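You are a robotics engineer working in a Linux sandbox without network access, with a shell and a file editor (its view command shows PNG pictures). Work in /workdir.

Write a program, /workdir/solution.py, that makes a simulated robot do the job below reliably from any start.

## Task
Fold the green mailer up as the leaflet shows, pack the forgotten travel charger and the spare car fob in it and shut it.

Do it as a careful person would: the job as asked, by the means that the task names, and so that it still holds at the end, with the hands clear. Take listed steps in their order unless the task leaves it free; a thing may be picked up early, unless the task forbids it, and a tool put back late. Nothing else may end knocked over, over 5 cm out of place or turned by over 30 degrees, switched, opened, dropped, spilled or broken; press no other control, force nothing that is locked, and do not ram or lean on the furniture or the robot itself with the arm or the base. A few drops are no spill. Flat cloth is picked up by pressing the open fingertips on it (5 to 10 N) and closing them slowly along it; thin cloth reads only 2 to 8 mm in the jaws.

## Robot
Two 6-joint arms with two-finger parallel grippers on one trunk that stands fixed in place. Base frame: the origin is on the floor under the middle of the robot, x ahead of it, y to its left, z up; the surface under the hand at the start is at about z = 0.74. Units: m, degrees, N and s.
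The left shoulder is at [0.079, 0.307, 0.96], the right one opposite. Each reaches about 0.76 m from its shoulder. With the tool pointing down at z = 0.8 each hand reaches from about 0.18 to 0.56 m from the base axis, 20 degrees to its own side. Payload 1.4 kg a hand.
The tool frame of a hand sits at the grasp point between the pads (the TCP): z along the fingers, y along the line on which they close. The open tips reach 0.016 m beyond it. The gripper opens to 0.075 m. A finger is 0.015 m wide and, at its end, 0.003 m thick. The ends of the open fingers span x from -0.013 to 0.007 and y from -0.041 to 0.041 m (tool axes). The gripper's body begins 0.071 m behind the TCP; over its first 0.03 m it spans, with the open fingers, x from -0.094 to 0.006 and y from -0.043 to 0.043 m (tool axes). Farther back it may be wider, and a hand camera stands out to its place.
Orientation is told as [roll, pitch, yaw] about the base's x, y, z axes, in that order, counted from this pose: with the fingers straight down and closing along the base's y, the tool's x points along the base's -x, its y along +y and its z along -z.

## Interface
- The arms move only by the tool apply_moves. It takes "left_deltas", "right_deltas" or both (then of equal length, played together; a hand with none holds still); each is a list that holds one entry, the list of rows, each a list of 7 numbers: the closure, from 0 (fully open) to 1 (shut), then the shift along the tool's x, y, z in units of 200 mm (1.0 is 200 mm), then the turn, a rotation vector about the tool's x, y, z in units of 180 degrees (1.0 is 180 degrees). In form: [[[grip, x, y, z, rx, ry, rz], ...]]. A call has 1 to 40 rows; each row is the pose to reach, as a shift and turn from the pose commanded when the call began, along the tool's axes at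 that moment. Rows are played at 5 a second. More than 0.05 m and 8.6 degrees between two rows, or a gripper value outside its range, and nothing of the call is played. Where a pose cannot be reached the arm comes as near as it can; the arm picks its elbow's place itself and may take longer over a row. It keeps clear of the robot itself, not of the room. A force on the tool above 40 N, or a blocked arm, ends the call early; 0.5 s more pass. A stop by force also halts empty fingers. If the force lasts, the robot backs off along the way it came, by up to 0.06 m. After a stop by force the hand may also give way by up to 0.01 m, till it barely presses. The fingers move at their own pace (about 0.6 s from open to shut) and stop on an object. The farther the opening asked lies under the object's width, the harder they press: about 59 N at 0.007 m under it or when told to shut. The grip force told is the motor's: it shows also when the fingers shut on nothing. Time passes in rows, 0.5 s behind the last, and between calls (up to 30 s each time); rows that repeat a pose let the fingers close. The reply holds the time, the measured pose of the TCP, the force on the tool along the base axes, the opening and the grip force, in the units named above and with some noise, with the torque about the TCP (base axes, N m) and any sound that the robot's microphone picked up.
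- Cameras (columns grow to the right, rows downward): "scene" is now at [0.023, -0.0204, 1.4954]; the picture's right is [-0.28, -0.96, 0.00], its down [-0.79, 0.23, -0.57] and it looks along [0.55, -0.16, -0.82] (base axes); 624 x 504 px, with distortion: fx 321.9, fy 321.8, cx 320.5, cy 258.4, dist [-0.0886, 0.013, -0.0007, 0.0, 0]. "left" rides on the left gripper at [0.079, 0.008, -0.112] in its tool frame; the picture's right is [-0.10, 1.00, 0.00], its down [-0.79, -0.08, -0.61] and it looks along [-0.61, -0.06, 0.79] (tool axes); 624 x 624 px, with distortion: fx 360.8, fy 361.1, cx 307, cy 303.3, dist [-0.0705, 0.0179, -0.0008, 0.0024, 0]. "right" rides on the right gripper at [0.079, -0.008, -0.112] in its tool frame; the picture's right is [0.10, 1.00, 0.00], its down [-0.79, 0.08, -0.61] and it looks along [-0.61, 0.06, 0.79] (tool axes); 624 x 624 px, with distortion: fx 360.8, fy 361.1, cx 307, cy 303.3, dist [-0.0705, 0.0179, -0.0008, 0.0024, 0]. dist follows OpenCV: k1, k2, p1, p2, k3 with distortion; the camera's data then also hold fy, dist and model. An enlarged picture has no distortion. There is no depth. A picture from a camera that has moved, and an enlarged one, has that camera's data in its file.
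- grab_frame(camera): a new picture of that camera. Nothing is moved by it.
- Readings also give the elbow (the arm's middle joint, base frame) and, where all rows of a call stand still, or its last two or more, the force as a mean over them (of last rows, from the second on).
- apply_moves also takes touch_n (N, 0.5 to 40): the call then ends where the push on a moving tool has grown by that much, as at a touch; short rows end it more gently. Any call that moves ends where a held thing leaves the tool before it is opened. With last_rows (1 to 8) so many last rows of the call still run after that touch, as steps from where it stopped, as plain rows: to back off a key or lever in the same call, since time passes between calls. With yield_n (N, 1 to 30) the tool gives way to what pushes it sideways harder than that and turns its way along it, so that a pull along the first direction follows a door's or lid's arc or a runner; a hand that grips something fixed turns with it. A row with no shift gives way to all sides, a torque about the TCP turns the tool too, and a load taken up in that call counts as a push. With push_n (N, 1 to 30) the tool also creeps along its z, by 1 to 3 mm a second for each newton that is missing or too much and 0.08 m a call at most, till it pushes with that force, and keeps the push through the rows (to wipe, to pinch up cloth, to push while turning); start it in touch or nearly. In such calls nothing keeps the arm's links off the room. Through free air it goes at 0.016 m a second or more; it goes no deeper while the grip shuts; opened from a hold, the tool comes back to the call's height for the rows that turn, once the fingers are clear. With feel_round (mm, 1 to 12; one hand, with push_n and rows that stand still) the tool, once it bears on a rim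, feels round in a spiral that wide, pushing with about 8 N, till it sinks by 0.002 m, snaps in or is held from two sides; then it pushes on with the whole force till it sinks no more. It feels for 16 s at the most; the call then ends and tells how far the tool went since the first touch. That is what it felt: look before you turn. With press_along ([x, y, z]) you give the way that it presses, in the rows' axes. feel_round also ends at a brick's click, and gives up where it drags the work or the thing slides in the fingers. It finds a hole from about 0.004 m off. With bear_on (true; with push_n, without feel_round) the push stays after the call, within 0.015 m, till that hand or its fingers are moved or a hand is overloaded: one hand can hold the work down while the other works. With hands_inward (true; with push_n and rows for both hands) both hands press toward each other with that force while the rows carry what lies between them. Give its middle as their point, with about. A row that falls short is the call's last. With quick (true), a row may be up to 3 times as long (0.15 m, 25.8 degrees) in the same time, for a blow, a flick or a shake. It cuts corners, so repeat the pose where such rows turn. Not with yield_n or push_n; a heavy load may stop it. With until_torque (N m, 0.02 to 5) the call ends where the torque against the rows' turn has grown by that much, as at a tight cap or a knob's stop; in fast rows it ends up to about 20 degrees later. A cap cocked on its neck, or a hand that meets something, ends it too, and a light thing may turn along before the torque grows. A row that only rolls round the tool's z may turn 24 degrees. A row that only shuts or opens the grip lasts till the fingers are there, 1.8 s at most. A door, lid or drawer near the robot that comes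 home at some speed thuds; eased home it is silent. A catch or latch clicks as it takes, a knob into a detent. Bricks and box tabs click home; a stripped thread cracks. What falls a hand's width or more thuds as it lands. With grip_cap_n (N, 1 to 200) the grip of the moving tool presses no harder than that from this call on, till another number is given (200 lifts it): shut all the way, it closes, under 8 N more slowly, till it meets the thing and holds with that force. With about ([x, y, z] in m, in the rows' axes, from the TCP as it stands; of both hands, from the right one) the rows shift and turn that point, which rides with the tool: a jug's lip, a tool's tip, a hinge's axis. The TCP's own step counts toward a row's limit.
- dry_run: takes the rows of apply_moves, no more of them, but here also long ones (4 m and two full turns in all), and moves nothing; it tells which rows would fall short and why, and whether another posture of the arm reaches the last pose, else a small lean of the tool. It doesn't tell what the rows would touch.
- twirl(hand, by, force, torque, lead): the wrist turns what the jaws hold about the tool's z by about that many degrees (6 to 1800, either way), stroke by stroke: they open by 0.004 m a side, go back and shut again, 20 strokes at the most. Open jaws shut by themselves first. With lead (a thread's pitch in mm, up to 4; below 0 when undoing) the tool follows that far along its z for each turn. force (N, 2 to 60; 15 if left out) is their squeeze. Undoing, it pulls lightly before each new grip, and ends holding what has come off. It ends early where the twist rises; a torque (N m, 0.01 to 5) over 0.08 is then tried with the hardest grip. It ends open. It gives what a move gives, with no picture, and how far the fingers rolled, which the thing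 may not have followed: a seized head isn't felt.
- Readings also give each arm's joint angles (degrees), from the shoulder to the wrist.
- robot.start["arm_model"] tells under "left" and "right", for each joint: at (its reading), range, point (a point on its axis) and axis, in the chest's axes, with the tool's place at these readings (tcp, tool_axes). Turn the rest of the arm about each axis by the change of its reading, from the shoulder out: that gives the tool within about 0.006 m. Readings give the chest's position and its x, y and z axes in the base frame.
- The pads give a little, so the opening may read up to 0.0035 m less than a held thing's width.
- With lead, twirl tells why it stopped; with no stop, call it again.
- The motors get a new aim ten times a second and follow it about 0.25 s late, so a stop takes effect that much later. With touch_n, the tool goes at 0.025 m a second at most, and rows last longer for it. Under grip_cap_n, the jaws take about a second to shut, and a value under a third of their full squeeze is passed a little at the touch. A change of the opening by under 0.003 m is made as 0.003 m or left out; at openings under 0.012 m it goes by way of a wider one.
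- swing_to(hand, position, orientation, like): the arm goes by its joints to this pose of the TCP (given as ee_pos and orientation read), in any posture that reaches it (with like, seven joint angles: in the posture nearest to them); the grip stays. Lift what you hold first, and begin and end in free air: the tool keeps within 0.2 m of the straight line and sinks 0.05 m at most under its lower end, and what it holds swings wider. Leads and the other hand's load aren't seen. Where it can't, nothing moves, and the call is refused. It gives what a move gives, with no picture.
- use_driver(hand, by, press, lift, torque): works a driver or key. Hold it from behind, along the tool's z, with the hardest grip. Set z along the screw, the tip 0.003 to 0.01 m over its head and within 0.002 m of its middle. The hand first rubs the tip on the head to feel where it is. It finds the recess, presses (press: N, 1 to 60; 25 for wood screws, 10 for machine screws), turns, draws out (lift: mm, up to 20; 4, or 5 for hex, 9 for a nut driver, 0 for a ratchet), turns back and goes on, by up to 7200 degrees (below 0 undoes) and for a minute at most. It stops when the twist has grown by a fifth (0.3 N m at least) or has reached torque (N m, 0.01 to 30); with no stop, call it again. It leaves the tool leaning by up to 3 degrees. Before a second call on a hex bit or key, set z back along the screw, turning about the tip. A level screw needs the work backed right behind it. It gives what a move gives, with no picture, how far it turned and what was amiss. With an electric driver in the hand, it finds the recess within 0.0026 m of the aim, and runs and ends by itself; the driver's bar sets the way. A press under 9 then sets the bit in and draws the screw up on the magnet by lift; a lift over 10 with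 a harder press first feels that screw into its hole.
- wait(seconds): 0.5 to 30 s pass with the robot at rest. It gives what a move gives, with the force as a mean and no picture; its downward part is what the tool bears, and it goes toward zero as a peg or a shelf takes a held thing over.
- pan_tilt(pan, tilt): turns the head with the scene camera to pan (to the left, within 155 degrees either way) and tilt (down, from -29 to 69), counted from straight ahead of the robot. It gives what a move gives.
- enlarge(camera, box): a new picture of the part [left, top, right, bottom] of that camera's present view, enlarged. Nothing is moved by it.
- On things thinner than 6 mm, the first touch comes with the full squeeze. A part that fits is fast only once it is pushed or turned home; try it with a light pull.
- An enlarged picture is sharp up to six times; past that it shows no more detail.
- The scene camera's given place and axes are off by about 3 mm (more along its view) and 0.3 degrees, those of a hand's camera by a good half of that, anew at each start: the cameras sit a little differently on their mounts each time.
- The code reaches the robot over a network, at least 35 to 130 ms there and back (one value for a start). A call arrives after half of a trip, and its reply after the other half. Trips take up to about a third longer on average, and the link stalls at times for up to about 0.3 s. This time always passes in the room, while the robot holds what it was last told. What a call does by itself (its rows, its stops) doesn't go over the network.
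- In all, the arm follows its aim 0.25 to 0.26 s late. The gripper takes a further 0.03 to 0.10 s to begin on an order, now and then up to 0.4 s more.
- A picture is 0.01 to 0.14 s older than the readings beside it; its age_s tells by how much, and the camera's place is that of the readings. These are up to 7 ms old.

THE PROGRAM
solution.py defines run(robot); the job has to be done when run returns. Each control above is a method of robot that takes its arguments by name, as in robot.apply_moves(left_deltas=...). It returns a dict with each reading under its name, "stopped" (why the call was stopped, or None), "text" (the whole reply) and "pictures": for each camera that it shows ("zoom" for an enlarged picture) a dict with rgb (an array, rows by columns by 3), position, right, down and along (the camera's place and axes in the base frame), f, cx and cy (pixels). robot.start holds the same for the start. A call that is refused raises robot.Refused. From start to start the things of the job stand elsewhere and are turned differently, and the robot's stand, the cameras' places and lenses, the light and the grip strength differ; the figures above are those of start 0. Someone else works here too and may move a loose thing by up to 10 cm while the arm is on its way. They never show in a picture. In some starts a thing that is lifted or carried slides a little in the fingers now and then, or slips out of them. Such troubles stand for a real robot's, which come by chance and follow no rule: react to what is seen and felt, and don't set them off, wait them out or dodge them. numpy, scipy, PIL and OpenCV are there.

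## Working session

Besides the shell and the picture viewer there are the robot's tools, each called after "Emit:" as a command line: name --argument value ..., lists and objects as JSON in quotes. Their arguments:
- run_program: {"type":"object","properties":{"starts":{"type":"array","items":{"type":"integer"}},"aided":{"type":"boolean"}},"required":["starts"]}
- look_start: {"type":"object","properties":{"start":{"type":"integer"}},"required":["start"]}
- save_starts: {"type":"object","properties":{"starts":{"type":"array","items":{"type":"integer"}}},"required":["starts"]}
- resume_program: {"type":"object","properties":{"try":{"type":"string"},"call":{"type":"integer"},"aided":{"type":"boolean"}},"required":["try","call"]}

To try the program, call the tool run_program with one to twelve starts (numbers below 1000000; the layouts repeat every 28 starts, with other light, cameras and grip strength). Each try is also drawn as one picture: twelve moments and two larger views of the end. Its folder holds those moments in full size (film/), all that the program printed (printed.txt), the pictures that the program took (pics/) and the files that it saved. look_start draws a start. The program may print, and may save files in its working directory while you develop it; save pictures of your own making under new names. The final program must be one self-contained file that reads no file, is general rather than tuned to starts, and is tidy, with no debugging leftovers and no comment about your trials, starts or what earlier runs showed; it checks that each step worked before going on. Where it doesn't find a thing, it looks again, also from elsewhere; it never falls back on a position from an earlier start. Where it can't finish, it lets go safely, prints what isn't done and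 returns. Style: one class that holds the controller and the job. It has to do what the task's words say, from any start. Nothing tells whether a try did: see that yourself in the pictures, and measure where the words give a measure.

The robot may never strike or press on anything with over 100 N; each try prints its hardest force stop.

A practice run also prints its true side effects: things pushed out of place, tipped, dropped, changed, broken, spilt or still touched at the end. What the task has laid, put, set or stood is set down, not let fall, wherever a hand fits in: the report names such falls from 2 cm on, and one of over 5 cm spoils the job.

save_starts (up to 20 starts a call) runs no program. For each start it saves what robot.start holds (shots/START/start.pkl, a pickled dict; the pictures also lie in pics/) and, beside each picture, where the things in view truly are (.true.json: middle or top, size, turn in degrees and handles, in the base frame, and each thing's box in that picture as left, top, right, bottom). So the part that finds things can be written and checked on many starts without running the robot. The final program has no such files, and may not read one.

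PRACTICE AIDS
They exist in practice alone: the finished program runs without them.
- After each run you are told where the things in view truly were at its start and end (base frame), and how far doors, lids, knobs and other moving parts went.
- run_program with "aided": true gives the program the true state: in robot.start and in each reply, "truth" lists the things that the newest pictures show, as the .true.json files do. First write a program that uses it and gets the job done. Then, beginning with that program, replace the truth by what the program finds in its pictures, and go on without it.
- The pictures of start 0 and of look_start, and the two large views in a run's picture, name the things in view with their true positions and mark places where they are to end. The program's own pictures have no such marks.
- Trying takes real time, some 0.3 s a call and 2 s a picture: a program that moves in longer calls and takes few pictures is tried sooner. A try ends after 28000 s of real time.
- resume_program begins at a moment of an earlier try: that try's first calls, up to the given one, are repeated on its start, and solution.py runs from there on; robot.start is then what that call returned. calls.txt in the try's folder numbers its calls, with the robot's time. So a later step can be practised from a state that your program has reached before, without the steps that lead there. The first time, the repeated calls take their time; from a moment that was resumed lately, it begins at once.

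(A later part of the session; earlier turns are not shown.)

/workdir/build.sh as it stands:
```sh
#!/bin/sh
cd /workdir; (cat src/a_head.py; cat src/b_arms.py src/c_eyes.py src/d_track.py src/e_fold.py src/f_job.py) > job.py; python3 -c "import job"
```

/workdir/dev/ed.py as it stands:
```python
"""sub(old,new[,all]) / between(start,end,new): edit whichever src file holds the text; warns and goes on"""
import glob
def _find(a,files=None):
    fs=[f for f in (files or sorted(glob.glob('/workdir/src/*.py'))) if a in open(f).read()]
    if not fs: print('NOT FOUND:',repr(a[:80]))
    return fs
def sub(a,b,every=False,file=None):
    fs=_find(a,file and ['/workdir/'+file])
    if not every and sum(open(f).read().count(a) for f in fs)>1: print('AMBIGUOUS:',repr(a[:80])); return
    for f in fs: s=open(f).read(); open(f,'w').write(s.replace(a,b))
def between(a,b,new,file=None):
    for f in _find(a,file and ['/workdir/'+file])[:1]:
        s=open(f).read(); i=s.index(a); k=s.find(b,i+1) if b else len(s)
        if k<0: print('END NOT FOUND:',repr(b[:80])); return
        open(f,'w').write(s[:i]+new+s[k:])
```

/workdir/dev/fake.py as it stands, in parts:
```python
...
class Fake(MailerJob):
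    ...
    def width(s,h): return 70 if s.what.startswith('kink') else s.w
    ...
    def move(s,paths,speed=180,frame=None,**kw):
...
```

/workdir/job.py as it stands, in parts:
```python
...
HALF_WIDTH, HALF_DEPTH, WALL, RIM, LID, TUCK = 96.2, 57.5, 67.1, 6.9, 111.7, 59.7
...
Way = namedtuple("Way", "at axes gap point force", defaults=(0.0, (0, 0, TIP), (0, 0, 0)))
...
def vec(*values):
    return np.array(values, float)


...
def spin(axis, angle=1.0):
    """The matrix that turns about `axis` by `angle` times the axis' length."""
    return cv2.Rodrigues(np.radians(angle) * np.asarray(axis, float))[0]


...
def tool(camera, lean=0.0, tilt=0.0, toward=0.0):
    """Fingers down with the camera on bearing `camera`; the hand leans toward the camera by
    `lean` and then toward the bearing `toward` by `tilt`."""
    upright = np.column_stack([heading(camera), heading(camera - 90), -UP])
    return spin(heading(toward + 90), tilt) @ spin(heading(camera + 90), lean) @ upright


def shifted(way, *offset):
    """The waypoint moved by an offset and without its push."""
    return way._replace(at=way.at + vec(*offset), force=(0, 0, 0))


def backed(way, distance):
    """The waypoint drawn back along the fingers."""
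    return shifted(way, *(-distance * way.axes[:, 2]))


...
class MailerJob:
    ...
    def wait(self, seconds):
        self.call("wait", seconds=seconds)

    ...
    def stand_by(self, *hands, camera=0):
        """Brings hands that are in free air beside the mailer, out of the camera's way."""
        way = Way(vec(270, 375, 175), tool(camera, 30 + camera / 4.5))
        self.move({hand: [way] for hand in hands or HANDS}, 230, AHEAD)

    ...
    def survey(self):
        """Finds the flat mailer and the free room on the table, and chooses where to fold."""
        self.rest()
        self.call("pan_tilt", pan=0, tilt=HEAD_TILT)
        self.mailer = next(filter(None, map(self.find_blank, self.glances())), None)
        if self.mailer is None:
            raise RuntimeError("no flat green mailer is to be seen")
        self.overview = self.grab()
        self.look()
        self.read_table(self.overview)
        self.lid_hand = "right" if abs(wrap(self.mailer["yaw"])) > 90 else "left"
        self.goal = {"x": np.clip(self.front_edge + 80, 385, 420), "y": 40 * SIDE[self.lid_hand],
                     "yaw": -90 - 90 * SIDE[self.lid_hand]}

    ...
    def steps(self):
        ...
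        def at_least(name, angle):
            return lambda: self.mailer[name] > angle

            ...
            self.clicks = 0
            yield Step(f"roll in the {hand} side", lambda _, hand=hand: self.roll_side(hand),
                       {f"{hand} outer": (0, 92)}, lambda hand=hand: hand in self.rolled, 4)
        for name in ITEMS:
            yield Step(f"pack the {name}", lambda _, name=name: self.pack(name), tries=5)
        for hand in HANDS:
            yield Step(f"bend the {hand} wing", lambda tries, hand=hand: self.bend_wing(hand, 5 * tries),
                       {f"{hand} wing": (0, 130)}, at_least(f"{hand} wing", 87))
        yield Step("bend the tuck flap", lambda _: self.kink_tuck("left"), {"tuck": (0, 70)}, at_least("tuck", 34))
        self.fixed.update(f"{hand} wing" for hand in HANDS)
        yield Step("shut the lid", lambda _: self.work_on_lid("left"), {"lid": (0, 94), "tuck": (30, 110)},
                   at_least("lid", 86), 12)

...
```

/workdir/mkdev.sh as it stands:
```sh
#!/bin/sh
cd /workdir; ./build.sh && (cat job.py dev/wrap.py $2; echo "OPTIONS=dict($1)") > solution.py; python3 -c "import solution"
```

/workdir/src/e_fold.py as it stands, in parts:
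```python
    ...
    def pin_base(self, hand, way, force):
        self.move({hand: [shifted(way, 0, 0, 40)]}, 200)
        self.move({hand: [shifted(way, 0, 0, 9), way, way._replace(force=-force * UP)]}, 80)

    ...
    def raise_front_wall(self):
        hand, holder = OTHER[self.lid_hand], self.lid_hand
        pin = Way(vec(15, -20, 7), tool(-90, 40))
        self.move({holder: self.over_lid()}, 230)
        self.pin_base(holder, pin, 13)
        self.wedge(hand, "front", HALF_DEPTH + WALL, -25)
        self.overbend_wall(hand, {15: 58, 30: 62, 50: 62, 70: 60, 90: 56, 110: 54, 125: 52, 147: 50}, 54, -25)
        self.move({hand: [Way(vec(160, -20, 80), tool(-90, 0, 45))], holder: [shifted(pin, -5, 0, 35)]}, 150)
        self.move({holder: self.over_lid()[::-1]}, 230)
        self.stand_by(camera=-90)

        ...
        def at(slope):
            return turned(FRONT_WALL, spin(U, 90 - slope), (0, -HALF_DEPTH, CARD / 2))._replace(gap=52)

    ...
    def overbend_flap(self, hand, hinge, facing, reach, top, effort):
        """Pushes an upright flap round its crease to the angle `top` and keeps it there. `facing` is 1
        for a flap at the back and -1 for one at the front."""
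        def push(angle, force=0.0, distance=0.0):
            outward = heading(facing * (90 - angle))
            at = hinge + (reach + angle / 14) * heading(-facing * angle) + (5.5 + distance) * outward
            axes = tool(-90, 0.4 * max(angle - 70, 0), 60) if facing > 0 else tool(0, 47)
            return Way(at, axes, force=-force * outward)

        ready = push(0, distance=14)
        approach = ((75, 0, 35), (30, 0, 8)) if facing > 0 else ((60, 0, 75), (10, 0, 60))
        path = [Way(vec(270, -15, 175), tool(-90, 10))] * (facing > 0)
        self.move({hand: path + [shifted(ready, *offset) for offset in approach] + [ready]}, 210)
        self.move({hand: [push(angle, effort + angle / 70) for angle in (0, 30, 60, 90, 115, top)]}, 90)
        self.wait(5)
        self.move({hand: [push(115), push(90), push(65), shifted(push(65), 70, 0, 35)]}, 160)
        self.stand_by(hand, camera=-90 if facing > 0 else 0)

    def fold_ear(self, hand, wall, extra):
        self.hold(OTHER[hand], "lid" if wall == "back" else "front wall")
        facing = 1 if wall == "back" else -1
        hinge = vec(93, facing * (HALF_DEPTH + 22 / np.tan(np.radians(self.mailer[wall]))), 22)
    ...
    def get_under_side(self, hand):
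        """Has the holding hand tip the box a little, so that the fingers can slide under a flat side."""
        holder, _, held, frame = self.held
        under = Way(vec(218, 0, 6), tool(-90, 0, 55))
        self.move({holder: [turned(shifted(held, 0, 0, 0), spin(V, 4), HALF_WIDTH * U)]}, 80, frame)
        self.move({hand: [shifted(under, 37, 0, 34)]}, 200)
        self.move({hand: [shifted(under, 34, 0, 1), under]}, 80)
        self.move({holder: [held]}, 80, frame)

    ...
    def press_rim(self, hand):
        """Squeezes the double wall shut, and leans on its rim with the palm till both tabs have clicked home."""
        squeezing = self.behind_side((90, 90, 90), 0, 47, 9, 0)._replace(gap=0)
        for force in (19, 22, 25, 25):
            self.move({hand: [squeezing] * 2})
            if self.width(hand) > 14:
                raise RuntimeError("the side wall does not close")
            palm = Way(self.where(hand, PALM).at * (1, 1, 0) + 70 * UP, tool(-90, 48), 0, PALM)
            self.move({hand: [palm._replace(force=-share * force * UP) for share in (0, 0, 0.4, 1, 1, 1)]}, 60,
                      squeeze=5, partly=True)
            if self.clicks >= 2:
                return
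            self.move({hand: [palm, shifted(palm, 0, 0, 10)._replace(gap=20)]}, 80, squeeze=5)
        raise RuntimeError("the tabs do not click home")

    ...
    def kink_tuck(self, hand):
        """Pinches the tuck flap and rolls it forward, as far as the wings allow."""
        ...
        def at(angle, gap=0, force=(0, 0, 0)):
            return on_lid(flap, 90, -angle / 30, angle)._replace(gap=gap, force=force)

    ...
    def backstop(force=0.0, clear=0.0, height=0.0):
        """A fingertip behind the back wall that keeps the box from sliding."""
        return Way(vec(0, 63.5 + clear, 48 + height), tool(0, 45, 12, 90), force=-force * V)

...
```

```bash
cd /workdir; PYTHONPATH=dev python3 - <<'X'
from ed import *
sub('''        self.wait(5)
        self.move({hand: [at(62), at(45), at(45, 30), at(45, 30), backed(at(45, 30), 70)]}, 120)
        self.stand_by(hand)
''','''        self.wait(5)
        if self.width(hand) < 0.8:
            raise RuntimeError("the tuck flap has slipped out of the fingers")
        self.move({hand: [at(62), at(45), at(45, 30), at(45, 30), backed(at(45, 30), 70)]}, 120)
        self.mailer["tuck"] = 46.0
        self.stand_by(hand)
''')
sub('''lambda _: self.kink_tuck("left"), {"tuck": (0, 70)}, at_least("tuck", 34))''','''lambda _: self.kink_tuck("left"))''')
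sub('under = Way(vec(218, 0, 6), tool(-90, 0, 55))','under = Way(vec(218, 0, 10), tool(-90, 0, 55))')
sub('spin(V, 4), HALF_WIDTH * U)','spin(V, 4.5), HALF_WIDTH * U)')
sub('shifted(under, 37, 0, 34)','shifted(under, 37, 0, 30)')
sub('np.clip(self.front_edge + 80, 385, 420)','np.clip(self.front_edge + 80, 397, 420)')
sub('pin = Way(vec(15, -20, 7), tool(-90, 40))','pin = Way(vec(15, -10, 7), tool(-90, 35))')
sub('self.pin_base(holder, pin, 13)','self.pin_base(holder, pin, 11)')
sub('''        for force in (19, 22, 25, 25):''','''        for force in (19, 22, 25, 25, 25, 25):''')
sub('''            if self.clicks >= 2:
                return
            self.move({hand: [palm, shifted(palm, 0, 0, 10)._replace(gap=20)]}, 80, squeeze=5)
''','''            if self.clicks < 2:
                self.move({hand: [palm, shifted(palm, 0, 0, 10)._replace(gap=20)]}, 80, squeeze=5)
            if self.clicks >= 2:
                return
''')
X
./build.sh; python3 dev/fake.py 4,13 audit 2>&1 | grep -E -A8 "raise the back|bend the tuck|MARGIN|FAILED" | cut -c1-220 | head -70
```

```text
  4 raise the back wall [8/26] r:table/body 7@25
  4 raise the back wall [11/10] l:base/tip 2@0
139 raise the back wall
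  4 raise the front wall [7/26] arms tip/fin 16@25
  4 raise the front wall [8/14] arms tip/fin 18@0
  4 raise the front wall [9/6] r:base/tip 6@0
170 raise the front wall
  4 turn the mailer to the front [3/8] r:front/tip -1@0, r:front/fin -0@0
181 turn the mailer to the front
  4 fold in the left front ear [1/32] l:left front ear/fin 5@31
  4 fold in the left front ear [3/12] l:left front ear/tip -1@2, l:left front ear/fin -1@0
--
  4 bend the tuck flap [1/16] l:lid/tip -1@0, l:lid/fin -1@0, l:tuck/tip 0@0, l:tuck/fin -1@0, l:left wing/fin 6@0
  4 bend the tuck flap [4/8] l:tuck/tip -1@0, l:tuck/fin -1@0
442 bend the tuck flap
  4 shut the lid [3/22] l:tuck/body -1@0, l:tuck/fin -1@4, l:tuck/tip -1@5
  4 shut the lid [8/24] r:back/tip -1@23, r:back/fin -1@23, r:lid/fin -1@23, r:lid/tip 4@23
  4 shut the lid [11/16] r:back/fin 8@0, r:lid/fin 8@0
  4 shut the lid [16/24] r:back/tip -1@23, r:back/fin -1@23, r:lid/fin -1@23, r:lid/tip 4@23, arms fin/body 27@23
  4 shut the lid [17/2] arms fin/body 22@1
  4 shut the lid [18/4] arms fin/body 18@3
  4 shut the lid [19/2] arms fin/body 18@0
  4 shut the lid [20/2] arms fin/body 19@1
--
4 t527 edge 240.0 710.0 (8, 'raise the back wall', 6) ['take cl cam0 lean30 at(517,191,-83)', 'parked [568. 276.]', 'take fr cam0 lean30 at(415,-405,-149)', 'parked [ 412. -480.]', 'take cl cam180 lean30 at(568,276,-184)
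17 learn where the hands truly are
  13 clear the charger out of the way [3/12] l:plate 15@9
32 clear the charger out of the way
46 clear the fob out of the way
55 turn the flat mailer sideways
65 learn where the hands are over it
  13 kink the front wall [5/2] r:front/tip -1@0, r:front/fin 4@0
76 kink the front wall
--
  13 raise the back wall [8/26] l:table/body 7@25
  13 raise the back wall [11/10] r:base/tip 2@0
120 raise the back wall
  13 raise the front wall [7/26] arms fin/tip 16@25
  13 raise the front wall [8/14] arms fin/tip 18@0
  13 raise the front wall [9/6] l:base/tip 6@0
152 raise the front wall
  13 turn the mailer to the front [3/8] l:front/tip -1@0, l:front/fin -0@0
163 turn the mailer to the front
  13 fold in the right front ear [1/32] r:right front ear/fin 5@31
  13 fold in the right front ear [3/12] r:right front ear/tip -1@2, r:right front ear/fin -1@0
--
  13 bend the tuck flap [1/16] l:lid/tip -1@0, l:lid/fin -1@0, l:tuck/tip 0@0, l:tuck/fin -1@0, l:left wing/fin 6@0
  13 bend the tuck flap [4/8] l:tuck/tip -1@0, l:tuck/fin -1@0
424 bend the tuck flap
  13 shut the lid [3/22] l:tuck/body -1@0, l:tuck/fin -1@4, l:tuck/tip -1@5
  13 shut the lid [8/24] r:back/tip -1@23, r:back/fin -1@23, r:lid/fin -1@23, r:lid/tip 4@23
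  13 shut the lid [11/16] r:back/fin 8@0, r:lid/fin 8@0
  13 shut the lid [16/24] r:back/tip -1@23, r:back/fin -1@23, r:lid/fin -1@23, r:lid/tip 4@23, arms fin/body 27@23
  13 shut the lid [17/2] arms fin/body 22@1
  13 shut the lid [18/4] arms fin/body 18@3
  13 shut the lid [19/2] arms fin/body 18@0
  13 shut the lid [20/2] arms fin/body 19@1
--
13 t509 edge 196.0 666.0 (8, 'raise the back wall', 6) ['take cl cam30 lean10 at(268,414,-12)', 'parked [568. 372.]', 'take fr cam180 lean30 at(528,-344,-66)', 'parked [ 568. -336.]', 'take cl cam180 lean30 at(568,372,-1
```

```bash
cd /workdir; PYTHONPATH=dev python3 - <<'X'
from ed import *
sub('HALF_DEPTH + WALL, -25)','HALF_DEPTH + WALL, -16)')
sub('147: 50}, 54, -25)','147: 50}, 54, -16)')
sub('tool(0, 45, 12, 90)','tool(0, 50, 12, 90)')
X
./build.sh; python3 dev/fake.py 4 audit 2>&1 | grep -E "raise the front|shut the lid|MARGIN|FAILED" | cut -c1-220 | head -70;  python3 dev/fake.py all 2>&1 | grep -E "MARGIN|FAILED|IK|arms" | cut -c1-160 | sed -E 's/^ +[0-9]+ //' | sort | uniq -c | sort -rn | head -30
```

```text
  4 raise the front wall [7/26] arms tip/fin 18@25
  4 raise the front wall [8/14] arms tip/fin 20@0
  4 raise the front wall [9/6] r:base/tip 6@0
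170 raise the front wall
  4 shut the lid [3/22] l:tuck/body -1@0, l:tuck/fin -1@4, l:tuck/tip -1@5
  4 shut the lid [8/24] r:back/fin -1@23, r:lid/fin -1@23, r:back/tip -1@23, r:lid/body 7@23, r:lid/tip 4@23
  4 shut the lid [11/16] r:back/fin 6@0, r:lid/fin 6@0
  4 shut the lid [16/24] r:back/fin -1@23, r:lid/fin -1@23, r:back/tip -1@23, r:lid/tip 4@23, arms fin/body 30@23
  4 shut the lid [17/2] arms fin/body 25@1
  4 shut the lid [18/4] arms fin/body 21@3
  4 shut the lid [19/2] arms fin/body 21@0
  4 shut the lid [20/2] arms fin/body 21@0
  4 shut the lid [21/4] arms fin/body 22@0
  4 shut the lid [26/16] r:back/fin 6@0, r:lid/fin 6@0
  4 shut the lid [32/8] l:lid/fin 5@0, l:lid/tip -1@0
524 shut the lid
     28 shut the lid [19/1] arms fin/body 29@0
     28 shut the lid [18/2] arms fin/body 28@1
     16 raise the front wall [8/7] arms tip/fin 23@0
     16 raise the front wall [7/13] arms tip/fin 18@12
     12 raise the front wall [8/7] arms fin/tip 24@0
     12 raise the front wall [7/13] arms fin/tip 20@12
      1   MARGIN 8 raise the back wall 6 right 3 [218. 430.  67.] [-12.  70.  65.  85.  23. -42.]
```

```bash
cd /workdir; PYTHONPATH=dev python3 - <<'X'
from ed import *
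sub('tool(0, 50, 12, 90)','tool(0, 46, 16, 90)')
X
./build.sh; python3 dev/fake.py 4 audit 2>&1 | grep -E "shut the lid|MARGIN|FAILED" | cut -c1-220 | head -70; ./mkdev.sh "resume='055'"
```

```text
  4 shut the lid [3/22] l:tuck/fin -1@4, l:tuck/body -1@0, l:tuck/tip -1@5
  4 shut the lid [8/24] r:back/tip -1@23, r:back/fin -1@23, r:lid/fin 0@23, r:lid/tip 5@23
  4 shut the lid [16/24] r:back/tip -1@23, r:back/fin -1@23, r:lid/fin 0@23, r:lid/tip 5@23
  4 shut the lid [18/4] arms fin/body 27@3
  4 shut the lid [19/2] arms fin/body 27@0
  4 shut the lid [20/2] arms fin/body 28@0
  4 shut the lid [21/4] arms fin/body 28@3
  4 shut the lid [32/8] l:lid/tip -1@0, l:lid/fin 5@0
524 shut the lid
```

```bash
cd /workdir; ./mkdev.sh ""; tail -1 solution.py; nproc
```

```text
OPTIONS=dict()
2
```

Emit:
run_program --starts '[155,156,158,159,161,162,163,165,166,167]' --aided true

```text
start 155: the program ran to its end; ended at 854 s after 817 calls; force stops 0; side effects: none; picture: runs/056_start155/film.png
truly, at the start (base frame, m): green mailer middle [0.517, -0.187, 0.741], turned 80.0 degrees; forgotten travel charger middle [0.419, 0.148, 0.75], turned -178.0 degrees; green mailer inside top [0.513, -0.186, 0.743], turned 80.0 degrees; spare car fob middle [0.56, -0.54, 0.748], turned 75.0 degrees; green mailer right lid wing middle [0.359, -0.046, 0.741], turned to 0.0 degrees (shut 90.0, open 0.0); green mailer tuck flap middle [0.255, -0.139, 0.741], turned to -0.0 degrees (shut 90.0, open 0.0); green mailer right back ear middle [0.45, -0.054, 0.741], turned to 0.0 degrees (shut 90.0, open 0.0); green mailer lid middle [0.34, -0.155, 0.741], turned to -0.0 degrees (shut 90.0, open 0.0); green mailer back wall middle [0.428, -0.17, 0.741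], turned to -0.0 degrees (shut 90.0, open 0.0); green mailer right wall top middle [0.547, -0.023, 0.741], turned to 0.0 degrees (shut 90.0, open 0.0); green mailer right inner wall middle [0.554, 0.013, 0.741], turned to 0.0 degrees (shut 90.0, open 0.0); green mailer right outer wall middle [0.541, -0.059, 0.741], turned to -0.0 degrees (shut 90.0, open 0.0); green mailer left lid wing middle [0.32, -0.263, 0.741], turned to 0.0 degrees (shut 90.0, open 0.0); green mailer left inner wall middle [0.481, -0.387, 0.741], turned to 0.0 degrees (shut 90.0, open 0.0); green mailer left back ear middle [0.408, -0.287, 0.741], turned to 0.0 degrees (shut 90.0, open 0.0); green mailer left wall top middle [0.487, -0.351, 0.741], turned to 0.0 degrees (shut 90.0, open 0.0)
truly, at the end (base frame, m): green mailer middle [0.495, -0.054, 0.741], turned -117.0 degrees; forgotten travel charger middle [0.501, -0.016, 0.753], turned 152.0 degrees; green mailer right wall top middle [0.453, -0.137, 0.809], turned to 84.2 degrees (shut 90.0, open 0.0); green mailer right lid wing middle [0.455, -0.126, 0.824], turned to 95.8 degrees (shut 90.0, open 0.0); green mailer right outer wall middle [0.451, -0.14, 0.775], turned to 89.6 degrees (shut 90.0, open 0.0); green mailer right inner wall middle [0.454, -0.134, 0.776], turned to 95.2 degrees (shut 90.0, open 0.0); green mailer right front ear middle [0.425, -0.123, 0.773], turned to 89.5 degrees (shut 90.0, open 0.0)
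truly, parts that move: green mailer right lid wing turns from 90 (shut) to 0 (open) degrees: 0 at the start, 0 to 164.9 on the way, 95.8 at the end; green mailer tuck flap turns from 90 (shut) to 0 (open) degrees: -0 at the start, -0 to 112.7 on the way, 63.2 at the end; green mailer right back ear turns from 90 (shut) to 0 (open) degrees: 0 at the start, -8.1 to 161.5 on the way, 89.5 at the end; green mailer lid turns from 90 (shut) to 0 (open) degrees: -0 at the start, -1.3 to 85.8 on the way, 51.2 at the end; green mailer back wall turns from 90 (shut) to 0 (open) degrees: -0 at the start, -0.1 to 139 on the way, 90.6 at the end; green mailer right wall top turns from 90 (shut) to 0 (open) degrees: 0 at the start, -0.1 to 88.5 on the way, 84.2 at the end; green mailer right inner wall turns from 90 (shut) to 0 (open) degrees: 0 at the start, 0 to 111.1 on the way, 95.2 at the end; green mailer right outer wall turns from 90 (shut) to 0 (open) degrees: -0 at the start, -0 to 90.8 on the way, 89.6 at the end
Not done: shut the lid and all after it (it did not work in several tries).

start 156: the program ran to its end; ended at 524 s after 472 calls; force stops 0; side effects: none; picture: runs/056_start156/film.png
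truly, at the start (base frame, m): green mailer middle [0.386, -0.129, 0.741], turned -84.0 degrees; forgotten travel charger middle [0.536, 0.246, 0.75], turned 26.0 degrees; green mailer inside top [0.39, -0.128, 0.743], turned -84.0 degrees; spare car fob middle [0.486, -0.43, 0.748], turned -79.0 degrees; green mailer right inner wall middle [0.407, -0.331, 0.741], turned to 0.0 degrees (shut 90.0, open 0.0); green mailer right wall top middle [0.404, -0.295, 0.741], turned to 0.0 degrees (shut 90.0, open 0.0); green mailer right front ear middle [0.309, -0.256, 0.741], turned to -0.0 degrees (shut 90.0, open 0.0); green mailer right outer wall middle [0.4, -0.258, 0.741], turned to -0.0 degrees (shut 90.0, open 0.0); green mailer left inner wall middle [0.365, 0.073, 0.741], turned to 0.0 degrees (shut 90.0, open 0.0); green mailer left wall top middle [0.368, 0.037, 0.741], turned to 0.0 degrees (shut 90.0, open 0.0)
truly, at the end (base frame, m): green mailer middle [0.391, -0.001, 0.741], turned -89.0 degrees; forgotten travel charger middle [0.566, 0.273, 0.75], turned -4.0 degrees; green mailer inside top [0.395, -0.001, 0.743], turned -89.0 degrees; spare car fob middle [0.488, -0.477, 0.748], turned -23.0 degrees; green mailer left wall top middle [0.388, 0.138, 0.795], turned to 51.6 degrees (shut 90.0, open 0.0); green mailer left inner wall middle [0.389, 0.11, 0.816], turned to 47.6 degrees (shut 90.0, open 0.0); green mailer left lid wing middle [0.45, 0.11, 0.864], turned to 0.5 degrees (shut 90.0, open 0.0); green mailer right lid wing middle [0.455, -0.11, 0.865], turned to 1.3 degrees (shut 90.0, open 0.0); green mailer left outer wall middle [0.389, 0.117, 0.767], turned to 48.8 degrees (shut 90.0, open 0.0); green mailer right wall top middle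 [0.393, -0.094, 0.809], turned to 77.0 degrees (shut 90.0, open 0.0); green mailer right front ear middle [0.36, -0.095, 0.774], turned to 89.5 degrees (shut 90.0, open 0.0); green mailer left front ear middle [0.356, 0.093, 0.774], turned to 85.0 degrees (shut 90.0, open 0.0); green mailer right outer wall middle [0.393, -0.098, 0.775], turned to 89.7 degrees (shut 90.0, open 0.0); green mailer right inner wall middle [0.393, -0.091, 0.777], turned to 102.3 degrees (shut 90.0, open 0.0)
truly, parts that move: green mailer right inner wall turns from 90 (shut) to 0 (open) degrees: 0 at the start, 0 to 109.7 on the way, 102.3 at the end; green mailer right wall top turns from 90 (shut) to 0 (open) degrees: 0 at the start, 0 to 80 on the way, 77 at the end; green mailer right front ear turns from 90 (shut) to 0 (open) degrees: -0 at the start, -10.1 to 147.1 on the way, 89.5 at the end; green mailer right outer wall turns from 90 (shut) to 0 (open) degrees: -0 at the start, -0 to 91.9 on the way, 89.7 at the end; green mailer left inner wall turns from 90 (shut) to 0 (open) degrees: 0 at the start, -0.1 to 91 on the way, 47.6 at the end; green mailer left wall top turns from 90 (shut) to 0 (open) degrees: 0 at the start, -0.2 to 98.1 on the way, 51.6 at the end; green mailer right back ear turns from 90 (shut) to 0 (open) degrees: 0 at the start, -7.2 to 171.9 on the way, 89.5 at the end; green mailer front wall turns from 90 (shut) to 0 (open) degrees: 0 at the start, 0 to 139.9 on the way, 88.2 at the end
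roll in the left side: the side wall does not close
roll in the left side: the side wall jams
roll in the left side: the side wall jams
roll in the left side: the side wall jams
Not done: roll in the left side and all after it (it did not work in several tries).

start 158: the program ran to its end; ended at 616 s after 518 calls; force stops 0; side effects: none; picture: runs/056_start158/film.png
truly, at the start (base frame, m): green mailer middle [0.409, 0.051, 0.741], turned -76.0 degrees; forgotten travel charger middle [0.367, 0.365, 0.75], turned -59.0 degrees; green mailer inside top [0.413, 0.052, 0.743], turned -76.0 degrees; spare car fob middle [0.568, -0.32, 0.748], turned 73.0 degrees; green mailer left front ear middle [0.294, 0.145, 0.741], turned to -0.0 degrees (shut 90.0, open 0.0); green mailer left outer wall middle [0.378, 0.177, 0.741], turned to -0.0 degrees (shut 90.0, open 0.0); green mailer left wall top middle [0.369, 0.213, 0.741], turned to 0.0 degrees (shut 90.0, open 0.0); green mailer left inner wall middle [0.36, 0.248, 0.741], turned to 0.0 degrees (shut 90.0, open 0.0); green mailer front wall middle [0.321, 0.03, 0.741], turned to 0.0 degrees (shut 90.0, open 0.0); green mailer left back ear middle [0.468, 0.188, 0.741], turned to 0.0 degrees (shut 90.0, open 0.0); green mailer back wall middle [0.497, 0.073, 0.741], turned to -0.0 degrees (shut 90.0, open 0.0); green mailer right front ear middle [0.35, -0.085, 0.741], turned to -0.0 degrees (shut 90.0, open 0.0); green mailer left lid wing middle [0.558, 0.201, 0.741], turned to 0.0 degrees (shut 90.0, open 0.0); green mailer right outer wall middle [0.44, -0.075, 0.741], turned to -0.0 degrees (shut 90.0, open 0.0); green mailer lid middle [0.584, 0.094, 0.741], turned to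 -0.0 degrees (shut 90.0, open 0.0); green mailer right back ear middle [0.524, -0.043, 0.741], turned to 0.0 degrees (shut 90.0, open 0.0)
truly, at the end (base frame, m): green mailer middle [0.417, -0.004, 0.741], turned -94.0 degrees; forgotten travel charger middle [0.417, 0.031, 0.753], turned -4.0 degrees; green mailer right wall top middle [0.411, -0.097, 0.809], turned to 84.0 degrees (shut 90.0, open 0.0); green mailer right front ear middle [0.379, -0.095, 0.774], turned to 89.5 degrees (shut 90.0, open 0.0); green mailer right outer wall middle [0.411, -0.1, 0.775], turned to 89.6 degrees (shut 90.0, open 0.0); green mailer left wall top middle [0.423, 0.089, 0.809], turned to 90.3 degrees (shut 90.0, open 0.0); green mailer left front ear middle [0.39, 0.091, 0.774], turned to 89.5 degrees (shut 90.0, open 0.0)
truly, parts that move: green mailer left front ear turns from 90 (shut) to 0 (open) degrees: -0 at the start, -10.4 to 147.5 on the way, 89.5 at the end; green mailer left outer wall turns from 90 (shut) to 0 (open) degrees: -0 at the start, -0 to 90.4 on the way, 89.6 at the end; green mailer left wall top turns from 90 (shut) to 0 (open) degrees: 0 at the start, 0 to 98.5 on the way, 90.3 at the end; green mailer left inner wall turns from 90 (shut) to 0 (open) degrees: 0 at the start, 0 to 111.4 on the way, 89.1 at the end; green mailer front wall turns from 90 (shut) to 0 (open) degrees: 0 at the start, 0 to 140.1 on the way, 89.3 at the end; green mailer left back ear turns from 90 (shut) to 0 (open) degrees: 0 at the start, -6.3 to 158.2 on the way, 89.5 at the end; green mailer back wall turns from 90 (shut) to 0 (open) degrees: -0 at the start, -0 to 138 on the way, 91 at the end; green mailer right front ear turns from 90 (shut) to 0 (open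) degrees: -0 at the start, -10.4 to 149.4 on the way, 89.5 at the end
The mailer is folded, packed and shut.

start 159: the program ran to its end; ended at 846 s after 813 calls; force stops 0; side effects: none; picture: runs/056_start159/film.png
truly, at the start (base frame, m): green mailer middle [0.415, 0.056, 0.741], turned -68.0 degrees; forgotten travel charger middle [0.576, 0.324, 0.75], turned -160.0 degrees; green mailer inside top [0.419, 0.057, 0.743], turned -68.0 degrees; spare car fob middle [0.543, -0.279, 0.748], turned -150.0 degrees; green mailer left front ear middle [0.287, 0.132, 0.741], turned to -0.0 degrees (shut 90.0, open 0.0); green mailer left outer wall middle [0.366, 0.176, 0.741], turned to -0.0 degrees (shut 90.0, open 0.0); green mailer left wall top middle [0.352, 0.21, 0.741], turned to 0.0 degrees (shut 90.0, open 0.0); green mailer front wall middle [0.331, 0.022, 0.741], turned to 0.0 degrees (shut 90.0, open 0.0); green mailer left inner wall middle [0.339, 0.244, 0.741], turned to 0.0 degrees (shut 90.0, open 0.0); green mailer left back ear middle [0.454, 0.199, 0.741], turned to 0.0 degrees (shut 90.0, open 0.0); green mailer back wall middle [0.499, 0.09, 0.741], turned to -0.0 degrees (shut 90.0, open 0.0); green mailer right front ear middle [0.376, -0.088, 0.741], turned to -0.0 degrees (shut 90.0, open 0.0); green mailer right outer wall middle [0.464, -0.065, 0.741], turned to -0.0 degrees (shut 90.0, open 0.0); green mailer left lid wing middle [0.541, 0.225, 0.741], turned to 0.0 degrees (shut 90.0, open 0.0); green mailer lid middle [0.582, 0.123, 0.741], turned to -0.0 degrees (shut 90.0, open 0.0); green mailer right back ear middle [0.542, -0.021, 0.741], turned to 0.0 degrees (shut 90.0, open 0.0)
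truly, at the end (base frame, m): green mailer middle [0.515, -0.052, 0.741], turned -119.0 degrees; forgotten travel charger middle [0.527, -0.004, 0.753], turned 153.0 degrees; spare car fob middle [0.502, -0.084, 0.751], turned 156.0 degrees; green mailer right wall top middle [0.47, -0.133, 0.809], turned to 78.1 degrees (shut 90.0, open 0.0); green mailer right lid wing middle [0.474, -0.121, 0.826], turned to 99.3 degrees (shut 90.0, open 0.0); green mailer right outer wall middle [0.468, -0.136, 0.775], turned to 89.7 degrees (shut 90.0, open 0.0); green mailer right inner wall middle [0.472, -0.13, 0.777], turned to 101.1 degrees (shut 90.0, open 0.0); green mailer right front ear middle [0.442, -0.118, 0.773], turned to 89.5 degrees (shut 90.0, open 0.0)
truly, parts that move: green mailer left front ear turns from 90 (shut) to 0 (open) degrees: -0 at the start, -11.8 to 149.4 on the way, 89.5 at the end; green mailer left outer wall turns from 90 (shut) to 0 (open) degrees: -0 at the start, -0 to 90.4 on the way, 89.6 at the end; green mailer left wall top turns from 90 (shut) to 0 (open) degrees: 0 at the start, -0.1 to 98 on the way, 83.8 at the end; green mailer front wall turns from 90 (shut) to 0 (open) degrees: 0 at the start, 0 to 140.7 on the way, 90.9 at the end; green mailer left inner wall turns from 90 (shut) to 0 (open) degrees: 0 at the start, 0 to 106.2 on the way, 95.6 at the end; green mailer left back ear turns from 90 (shut) to 0 (open) degrees: 0 at the start, -9.8 to 156.7 on the way, 89.5 at the end; green mailer back wall turns from 90 (shut) to 0 (open) degrees: -0 at the start, -0 to 139.7 on the way, 91.1 at the end; green mailer right front ear turns from 90 (shut) to 0 (open) degrees: -0 at the start, -11.8 to 145.5 on the way, 89.5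 at the end
pack the charger: the jaws did not shut on the charger's sides
Not done: shut the lid and all after it (it did not work in several tries).

start 161: the program ran to its end; ended at 708 s after 570 calls; force stops 1, the hardest at 40 N; side effects: none; picture: runs/056_start161/film.png
truly, at the start (base frame, m): green mailer middle [0.38, -0.139, 0.741], turned -124.0 degrees; forgotten travel charger middle [0.421, 0.26, 0.75], turned 148.0 degrees; green mailer inside top [0.383, -0.141, 0.743], turned -124.0 degrees; spare car fob middle [0.568, -0.428, 0.748], turned 42.0 degrees; green mailer right inner wall middle [0.266, -0.307, 0.741], turned to 0.0 degrees (shut 90.0, open 0.0); green mailer right wall top middle [0.286, -0.277, 0.741], turned to 0.0 degrees (shut 90.0, open 0.0); green mailer right back ear middle [0.388, -0.288, 0.741], turned to 0.0 degrees (shut 90.0, open 0.0); green mailer right lid wing middle [0.468, -0.332, 0.741], turned to 0.0 degrees (shut 90.0, open 0.0); green mailer right outer wall middle [0.307, -0.247, 0.741], turned to -0.0 degrees (shut 90.0, open 0.0)
truly, at the end (base frame, m): green mailer middle [0.438, -0.01, 0.741], turned -94.0 degrees; forgotten travel charger middle [0.44, 0.023, 0.753], turned 177.0 degrees; green mailer right wall top middle [0.431, -0.103, 0.809], turned to 90.0 degrees (shut 90.0, open 0.0); green mailer right front ear middle [0.399, -0.1, 0.774], turned to 89.5 degrees (shut 90.0, open 0.0); green mailer right outer wall middle [0.431, -0.106, 0.775], turned to 89.6 degrees (shut 90.0, open 0.0)
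truly, parts that move: green mailer right inner wall turns from 90 (shut) to 0 (open) degrees: 0 at the start, -0.1 to 109.1 on the way, 89.4 at the end; green mailer right wall top turns from 90 (shut) to 0 (open) degrees: 0 at the start, -0.1 to 98.8 on the way, 90 at the end; green mailer right back ear turns from 90 (shut) to 0 (open) degrees: 0 at the start, -9.4 to 164.3 on the way, 89.5 at the end; green mailer right lid wing turns from 90 (shut) to 0 (open) degrees: 0 at the start, 0 to 161.5 on the way, 94.3 at the end; green mailer right outer wall turns from 90 (shut) to 0 (open) degrees: -0 at the start, -0 to 90.4 on the way, 89.6 at the end; green mailer right front ear turns from 90 (shut) to 0 (open) degrees: -0 at the start, -8.3 to 148 on the way, 89.5 at the end; green mailer back wall turns from 90 (shut) to 0 (open) degrees: -0 at the start, -0 to 139.6 on the way, 90.9 at the end; green mailer lid turns from 90 (shut) to 0 (open) degrees: -0 at the start, -1.1 to 91.5 on the way, 91.5 at the end
kink the front wall: a move was cut short: stopped in row 1 (left hand): the force on the tool passed its limit at 40 N (the readings are from after the stop); the commanded pose is now the measured one
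The mailer is folded, packed and shut.

start 162: the program ran to its end; ended at 874 s after 771 calls; force stops 1, the hardest at 40 N; side effects: none; picture: runs/056_start162/film.png
truly, at the start (base frame, m): green mailer middle [0.488, -0.028, 0.741], turned -128.0 degrees; forgotten travel charger middle [0.447, 0.319, 0.75], turned -61.0 degrees; green mailer inside top [0.491, -0.03, 0.743], turned -128.0 degrees; spare car fob middle [0.514, -0.342, 0.748], turned -69.0 degrees; green mailer front wall middle [0.417, 0.029, 0.741], turned to 0.0 degrees (shut 90.0, open 0.0); green mailer left front ear middle [0.491, 0.121, 0.741], turned to -0.0 degrees (shut 90.0, open 0.0); green mailer right front ear middle [0.344, -0.065, 0.741], turned to -0.0 degrees (shut 90.0, open 0.0); green mailer left outer wall middle [0.569, 0.074, 0.741], turned to -0.0 degrees (shut 90.0, open 0.0); green mailer left wall top middle [0.592, 0.103, 0.741], turned to 0.0 degrees (shut 90.0, open 0.0); green mailer right outer wall middle [0.408, -0.13, 0.741], turned to -0.0 degrees (shut 90.0, open 0.0); green mailer left inner wall middle [0.614, 0.132, 0.741], turned to 0.0 degrees (shut 90.0, open 0.0); green mailer right wall top middle [0.385, -0.159, 0.741], turned to 0.0 degrees (shut 90.0, open 0.0); green mailer right inner wall middle [0.362, -0.187, 0.741], turned to 0.0 degrees (shut 90.0, open 0.0); green mailer back wall middle [0.56, -0.084, 0.741], turned to -0.0 degrees (shut 90.0, open 0.0); green mailer left back ear middle [0.632, 0.01, 0.741], turned to 0.0 degrees (shut 90.0, open 0.0); green mailer right back ear middle [0.485, -0.176, 0.741], turned to 0.0 degrees (shut 90.0, open 0.0)
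truly, at the end (base frame, m): green mailer middle [0.491, -0.025, 0.741], turned -108.0 degrees; forgotten travel charger middle [0.494, 0.016, 0.753], turned -18.0 degrees; green mailer right wall top middle [0.463, -0.114, 0.809], turned to 85.2 degrees (shut 90.0, open 0.0); green mailer right outer wall middle [0.462, -0.117, 0.775], turned to 89.6 degrees (shut 90.0, open 0.0); green mailer right front ear middle [0.432, -0.104, 0.774], turned to 89.5 degrees (shut 90.0, open 0.0)
truly, parts that move: green mailer front wall turns from 90 (shut) to 0 (open) degrees: 0 at the start, 0 to 138.9 on the way, 89.5 at the end; green mailer left front ear turns from 90 (shut) to 0 (open) degrees: -0 at the start, -8 to 142.6 on the way, 89.5 at the end; green mailer right front ear turns from 90 (shut) to 0 (open) degrees: -0 at the start, -8 to 146 on the way, 89.5 at the end; green mailer left outer wall turns from 90 (shut) to 0 (open) degrees: -0 at the start, -0 to 91.8 on the way, 89.7 at the end; green mailer left wall top turns from 90 (shut) to 0 (open) degrees: 0 at the start, -0.1 to 79.9 on the way, 76.8 at the end; green mailer right outer wall turns from 90 (shut) to 0 (open) degrees: -0 at the start, -0.1 to 90.4 on the way, 89.6 at the end; green mailer left inner wall turns from 90 (shut) to 0 (open) degrees: 0 at the start, 0 to 112.3 on the way, 102.5 at the end; green mailer right wall top turns from 90 (shut) to 0 (open) degrees: 0 at the start, 0 to 98.2 on the way, 85.2 at the end
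kink the front wall: a move was cut short: stopped in row 6 (left hand): the force on the tool passed its limit at 40 N (the readings are from after the stop); the commanded pose is now the measured one
The mailer is folded, packed and shut.

start 163: the program ran to its end; ended at 661 s after 573 calls; force stops 0; side effects: none; picture: runs/056_start163/film.png
truly, at the start (base frame, m): green mailer middle [0.44, -0.071, 0.741], turned -104.0 degrees; forgotten travel charger middle [0.546, 0.236, 0.75], turned -45.0 degrees; green mailer inside top [0.444, -0.072, 0.743], turned -104.0 degrees; spare car fob middle [0.506, -0.339, 0.748], turned -145.0 degrees; green mailer right inner wall middle [0.39, -0.268, 0.741], turned to 0.0 degrees (shut 90.0, open 0.0); green mailer right wall top middle [0.399, -0.233, 0.741], turned to 0.0 degrees (shut 90.0, open 0.0); green mailer right front ear middle [0.324, -0.163, 0.741], turned to -0.0 degrees (shut 90.0, open 0.0); green mailer right outer wall middle [0.408, -0.197, 0.741], turned to -0.0 degrees (shut 90.0, open 0.0); green mailer left inner wall middle [0.491, 0.126, 0.741], turned to 0.0 degrees (shut 90.0, open 0.0); green mailer left front ear middle [0.383, 0.066, 0.741], turned to -0.0 degrees (shut 90.0, open 0.0)
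truly, at the end (base frame, m): green mailer middle [0.417, 0.009, 0.741], turned -93.0 degrees; forgotten travel charger middle [0.418, 0.04, 0.753], turned -2.0 degrees; green mailer left wall top middle [0.422, 0.102, 0.809], turned to 85.5 degrees (shut 90.0, open 0.0); green mailer left front ear middle [0.39, 0.103, 0.774], turned to 89.5 degrees (shut 90.0, open 0.0); green mailer right wall top middle [0.413, -0.084, 0.809], turned to 85.7 degrees (shut 90.0, open 0.0); green mailer left outer wall middle [0.422, 0.105, 0.775], turned to 89.6 degrees (shut 90.0, open 0.0); green mailer right front ear middle [0.38, -0.083, 0.774], turned to 89.5 degrees (shut 90.0, open 0.0)
truly, parts that move: green mailer right inner wall turns from 90 (shut) to 0 (open) degrees: 0 at the start, 0 to 111 on the way, 93.6 at the end; green mailer right wall top turns from 90 (shut) to 0 (open) degrees: 0 at the start, -0.1 to 98 on the way, 85.7 at the end; green mailer right front ear turns from 90 (shut) to 0 (open) degrees: -0 at the start, -10.3 to 149 on the way, 89.5 at the end; green mailer right outer wall turns from 90 (shut) to 0 (open) degrees: -0 at the start, -0 to 90.4 on the way, 89.6 at the end; green mailer left inner wall turns from 90 (shut) to 0 (open) degrees: 0 at the start, 0 to 104.4 on the way, 93.8 at the end; green mailer left front ear turns from 90 (shut) to 0 (open) degrees: -0 at the start, -10.3 to 147.3 on the way, 89.5 at the end; green mailer right back ear turns from 90 (shut) to 0 (open) degrees: 0 at the start, -10.2 to 159.9 on the way, 89.5 at the end; green mailer left outer wall turns from 90 (shut) to 0 (open) degrees: -0 at the start, -0 to 90.9 on the way, 89.6 at the end
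roll in the right side: the side wall jams
The mailer is folded, packed and shut.

start 165: the program ran to its end; ended at 670 s after 587 calls; force stops 0; side effects: none; picture: runs/056_start165/film.png
truly, at the start (base frame, m): green mailer middle [0.382, -0.028, 0.741], turned -100.0 degrees; forgotten travel charger middle [0.438, 0.339, 0.75], turned -173.0 degrees; green mailer inside top [0.386, -0.029, 0.743], turned -100.0 degrees; spare car fob middle [0.584, -0.323, 0.748], turned -15.0 degrees; green mailer left inner wall middle [0.418, 0.172, 0.741], turned to 0.0 degrees (shut 90.0, open 0.0); green mailer left wall top middle [0.412, 0.136, 0.741], turned to 0.0 degrees (shut 90.0, open 0.0); green mailer left front ear middle [0.315, 0.105, 0.741], turned to -0.0 degrees (shut 90.0, open 0.0); green mailer left outer wall middle [0.405, 0.1, 0.741], turned to -0.0 degrees (shut 90.0, open 0.0); green mailer left back ear middle [0.491, 0.073, 0.741], turned to 0.0 degrees (shut 90.0, open 0.0); green mailer front wall middle [0.293, -0.012, 0.741], turned to 0.0 degrees (shut 90.0, open 0.0); green mailer back wall middle [0.472, -0.044, 0.741], turned to -0.0 degrees (shut 90.0, open 0.0); green mailer left lid wing middle [0.579, 0.048, 0.741], turned to 0.0 degrees (shut 90.0, open 0.0); green mailer right inner wall middle [0.346, -0.228, 0.741], turned to 0.0 degrees (shut 90.0, open 0.0); green mailer lid middle [0.56, -0.06, 0.741], turned to -0.0 degrees (shut 90.0, open 0.0); green mailer right front ear middle [0.273, -0.128, 0.741], turned to -0.0 degrees (shut 90.0, open 0.0); green mailer right outer wall middle [0.359, -0.156, 0.741], turned to -0.0 degrees (shut 90.0, open 0.0)
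truly, at the end (base frame, m): green mailer middle [0.427, -0.002, 0.741], turned -96.0 degrees; forgotten travel charger middle [0.425, 0.031, 0.753], turned 174.0 degrees; green mailer right wall top middle [0.417, -0.095, 0.809], turned to 87.9 degrees (shut 90.0, open 0.0); green mailer left wall top middle [0.436, 0.091, 0.809], turned to 85.1 degrees (shut 90.0, open 0.0); green mailer left front ear middle [0.404, 0.094, 0.774], turned to 89.5 degrees (shut 90.0, open 0.0)
truly, parts that move: green mailer left inner wall turns from 90 (shut) to 0 (open) degrees: 0 at the start, 0 to 111.7 on the way, 94.2 at the end; green mailer left wall top turns from 90 (shut) to 0 (open) degrees: 0 at the start, 0 to 89.3 on the way, 85.1 at the end; green mailer left front ear turns from 90 (shut) to 0 (open) degrees: -0 at the start, -10.9 to 147.5 on the way, 89.5 at the end; green mailer left outer wall turns from 90 (shut) to 0 (open) degrees: -0 at the start, -0 to 90.8 on the way, 89.6 at the end; green mailer left back ear turns from 90 (shut) to 0 (open) degrees: 0 at the start, -7.6 to 163.1 on the way, 89.5 at the end; green mailer front wall turns from 90 (shut) to 0 (open) degrees: 0 at the start, 0 to 140.3 on the way, 89.3 at the end; green mailer back wall turns from 90 (shut) to 0 (open) degrees: -0 at the start, -0.1 to 138.7 on the way, 91 at the end; green mailer left lid wing turns from 90 (shut) to 0 (open) degrees: 0 at the start, 0 to 165 on the way, 95.9 at the end
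pack the fob: the jaws did not shut on the fob's sides
The mailer is folded, packed and shut.

start 166: the program ran to its end; ended at 740 s after 602 calls; force stops 0; side effects: none; picture: runs/056_start166/film.png
truly, at the start (base frame, m): green mailer middle [0.391, 0.058, 0.741], turned -167.0 degrees; forgotten travel charger middle [0.384, 0.519, 0.75], turned 21.0 degrees; green mailer inside top [0.392, 0.054, 0.743], turned -167.0 degrees; spare car fob middle [0.504, -0.335, 0.748], turned 76.0 degrees; green mailer front wall middle [0.371, 0.146, 0.741], turned to 0.0 degrees (shut 90.0, open 0.0); green mailer left front ear middle [0.487, 0.171, 0.741], turned to -0.0 degrees (shut 90.0, open 0.0); green mailer right front ear middle [0.256, 0.119, 0.741], turned to -0.0 degrees (shut 90.0, open 0.0); green mailer left outer wall middle [0.518, 0.086, 0.741], turned to -0.0 degrees (shut 90.0, open 0.0); green mailer right outer wall middle [0.264, 0.029, 0.741], turned to -0.0 degrees (shut 90.0, open 0.0); green mailer left wall top middle [0.554, 0.094, 0.741], turned to 0.0 degrees (shut 90.0, open 0.0); green mailer right wall top middle [0.228, 0.021, 0.741], turned to -0.0 degrees (shut 90.0, open 0.0); green mailer left inner wall middle [0.589, 0.102, 0.741], turned to 0.0 degrees (shut 90.0, open 0.0); green mailer right inner wall middle [0.193, 0.014, 0.741], turned to -0.0 degrees (shut 90.0, open 0.0); green mailer back wall middle [0.411, -0.031, 0.741], turned to -0.0 degrees (shut 90.0, open 0.0); green mailer tuck flap middle [0.449, -0.202, 0.741], turned to -0.0 degrees (shut 90.0, open 0.0); green mailer right lid wing middle [0.323, -0.143, 0.741], turned to 0.0 degrees (shut 90.0, open 0.0)
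truly, at the end (base frame, m): green mailer middle [0.465, -0.013, 0.741], turned -80.0 degrees; forgotten travel charger middle [0.456, 0.02, 0.753], turned 10.0 degrees
truly, parts that move: green mailer front wall turns from 90 (shut) to 0 (open) degrees: 0 at the start, 0 to 139.1 on the way, 90.8 at the end; green mailer left front ear turns from 90 (shut) to 0 (open) degrees: -0 at the start, -8.3 to 147.8 on the way, 89.5 at the end; green mailer right front ear turns from 90 (shut) to 0 (open) degrees: -0 at the start, -8.3 to 148.1 on the way, 89.5 at the end; green mailer left outer wall turns from 90 (shut) to 0 (open) degrees: -0 at the start, -0 to 90.9 on the way, 89.7 at the end; green mailer right outer wall turns from 90 (shut) to 0 (open) degrees: -0 at the start, -0 to 90.4 on the way, 89.6 at the end; green mailer left wall top turns from 90 (shut) to 0 (open) degrees: 0 at the start, 0 to 82.8 on the way, 77.9 at the end; green mailer right wall top turns from 90 (shut) to 0 (open) degrees: -0 at the start, -0 to 98.6 on the way, 90 at the end; green mailer left inner wall turns from 90 (shut) to 0 (open) degrees: 0 at the start, 0 to 111.5 on the way, 101.3 at the end
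roll in the right side: the side wall jams
Not done: shut the lid and all after it (it did not work in several tries).

start 167: the program ran to its end; ended at 870 s after 849 calls; force stops 0; side effects: none; picture: runs/056_start167/film.png
truly, at the start (base frame, m): green mailer middle [0.369, -0.017, 0.741], turned -59.0 degrees; forgotten travel charger middle [0.37, 0.347, 0.75], turned 166.0 degrees; green mailer inside top [0.373, -0.015, 0.743], turned -59.0 degrees; spare car fob middle [0.57, -0.353, 0.748], turned -112.0 degrees; green mailer left outer wall middle [0.303, 0.095, 0.741], turned to -0.0 degrees (shut 90.0, open 0.0); green mailer left wall top middle [0.284, 0.126, 0.741], turned to 0.0 degrees (shut 90.0, open 0.0); green mailer left inner wall middle [0.265, 0.157, 0.741], turned to 0.0 degrees (shut 90.0, open 0.0); green mailer left back ear middle [0.385, 0.131, 0.741], turned to 0.0 degrees (shut 90.0, open 0.0); green mailer left front ear middle [0.232, 0.039, 0.741], turned to -0.0 degrees (shut 90.0, open 0.0); green mailer back wall middle [0.448, 0.03, 0.741], turned to -0.0 degrees (shut 90.0, open 0.0); green mailer left lid wing middle [0.468, 0.17, 0.741], turned to 0.0 degrees (shut 90.0, open 0.0); green mailer front wall middle [0.292, -0.064, 0.741], turned to 0.0 degrees (shut 90.0, open 0.0); green mailer lid middle [0.524, 0.076, 0.741], turned to -0.0 degrees (shut 90.0, open 0.0); green mailer right back ear middle [0.507, -0.072, 0.741], turned to 0.0 degrees (shut 90.0, open 0.0); green mailer right outer wall middle [0.436, -0.128, 0.741], turned to -0.0 degrees (shut 90.0, open 0.0); green mailer right front ear middle [0.354, -0.165, 0.741], turned to -0.0 degrees (shut 90.0, open 0.0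)
truly, at the end (base frame, m): green mailer middle [0.494, -0.042, 0.741], turned -118.0 degrees; forgotten travel charger middle [0.511, -0.002, 0.753], turned 153.0 degrees; green mailer right wall top middle [0.451, -0.124, 0.809], turned to 84.7 degrees (shut 90.0, open 0.0); green mailer right outer wall middle [0.449, -0.127, 0.775], turned to 89.6 degrees (shut 90.0, open 0.0); green mailer right lid wing middle [0.453, -0.114, 0.799], turned to 95.0 degrees (shut 90.0, open 0.0); green mailer right inner wall middle [0.453, -0.121, 0.776], turned to 94.7 degrees (shut 90.0, open 0.0); green mailer right front ear middle [0.423, -0.109, 0.773], turned to 89.5 degrees (shut 90.0, open 0.0)
truly, parts that move: green mailer left outer wall turns from 90 (shut) to 0 (open) degrees: -0 at the start, -0 to 90.4 on the way, 89.6 at the end; green mailer left wall top turns from 90 (shut) to 0 (open) degrees: 0 at the start, -0.1 to 98.2 on the way, 83.2 at the end; green mailer left inner wall turns from 90 (shut) to 0 (open) degrees: 0 at the start, 0 to 107.4 on the way, 96.2 at the end; green mailer left back ear turns from 90 (shut) to 0 (open) degrees: 0 at the start, -5.3 to 158.8 on the way, 89.5 at the end; green mailer left front ear turns from 90 (shut) to 0 (open) degrees: -0 at the start, -10.5 to 146.5 on the way, 89.5 at the end; green mailer back wall turns from 90 (shut) to 0 (open) degrees: -0 at the start, -0.1 to 137.5 on the way, 90.2 at the end; green mailer left lid wing turns from 90 (shut) to 0 (open) degrees: 0 at the start, 0 to 164.5 on the way, 95.7 at the end; green mailer front wall turns from 90 (shut) to 0 (open) degrees: 0 at the start, 0 to 140.1 on the way, 90.5 at the end
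pack the fob: the fingers did not get down beside the fob
Not done: shut the lid and all after it (it did not work in several tries).
```

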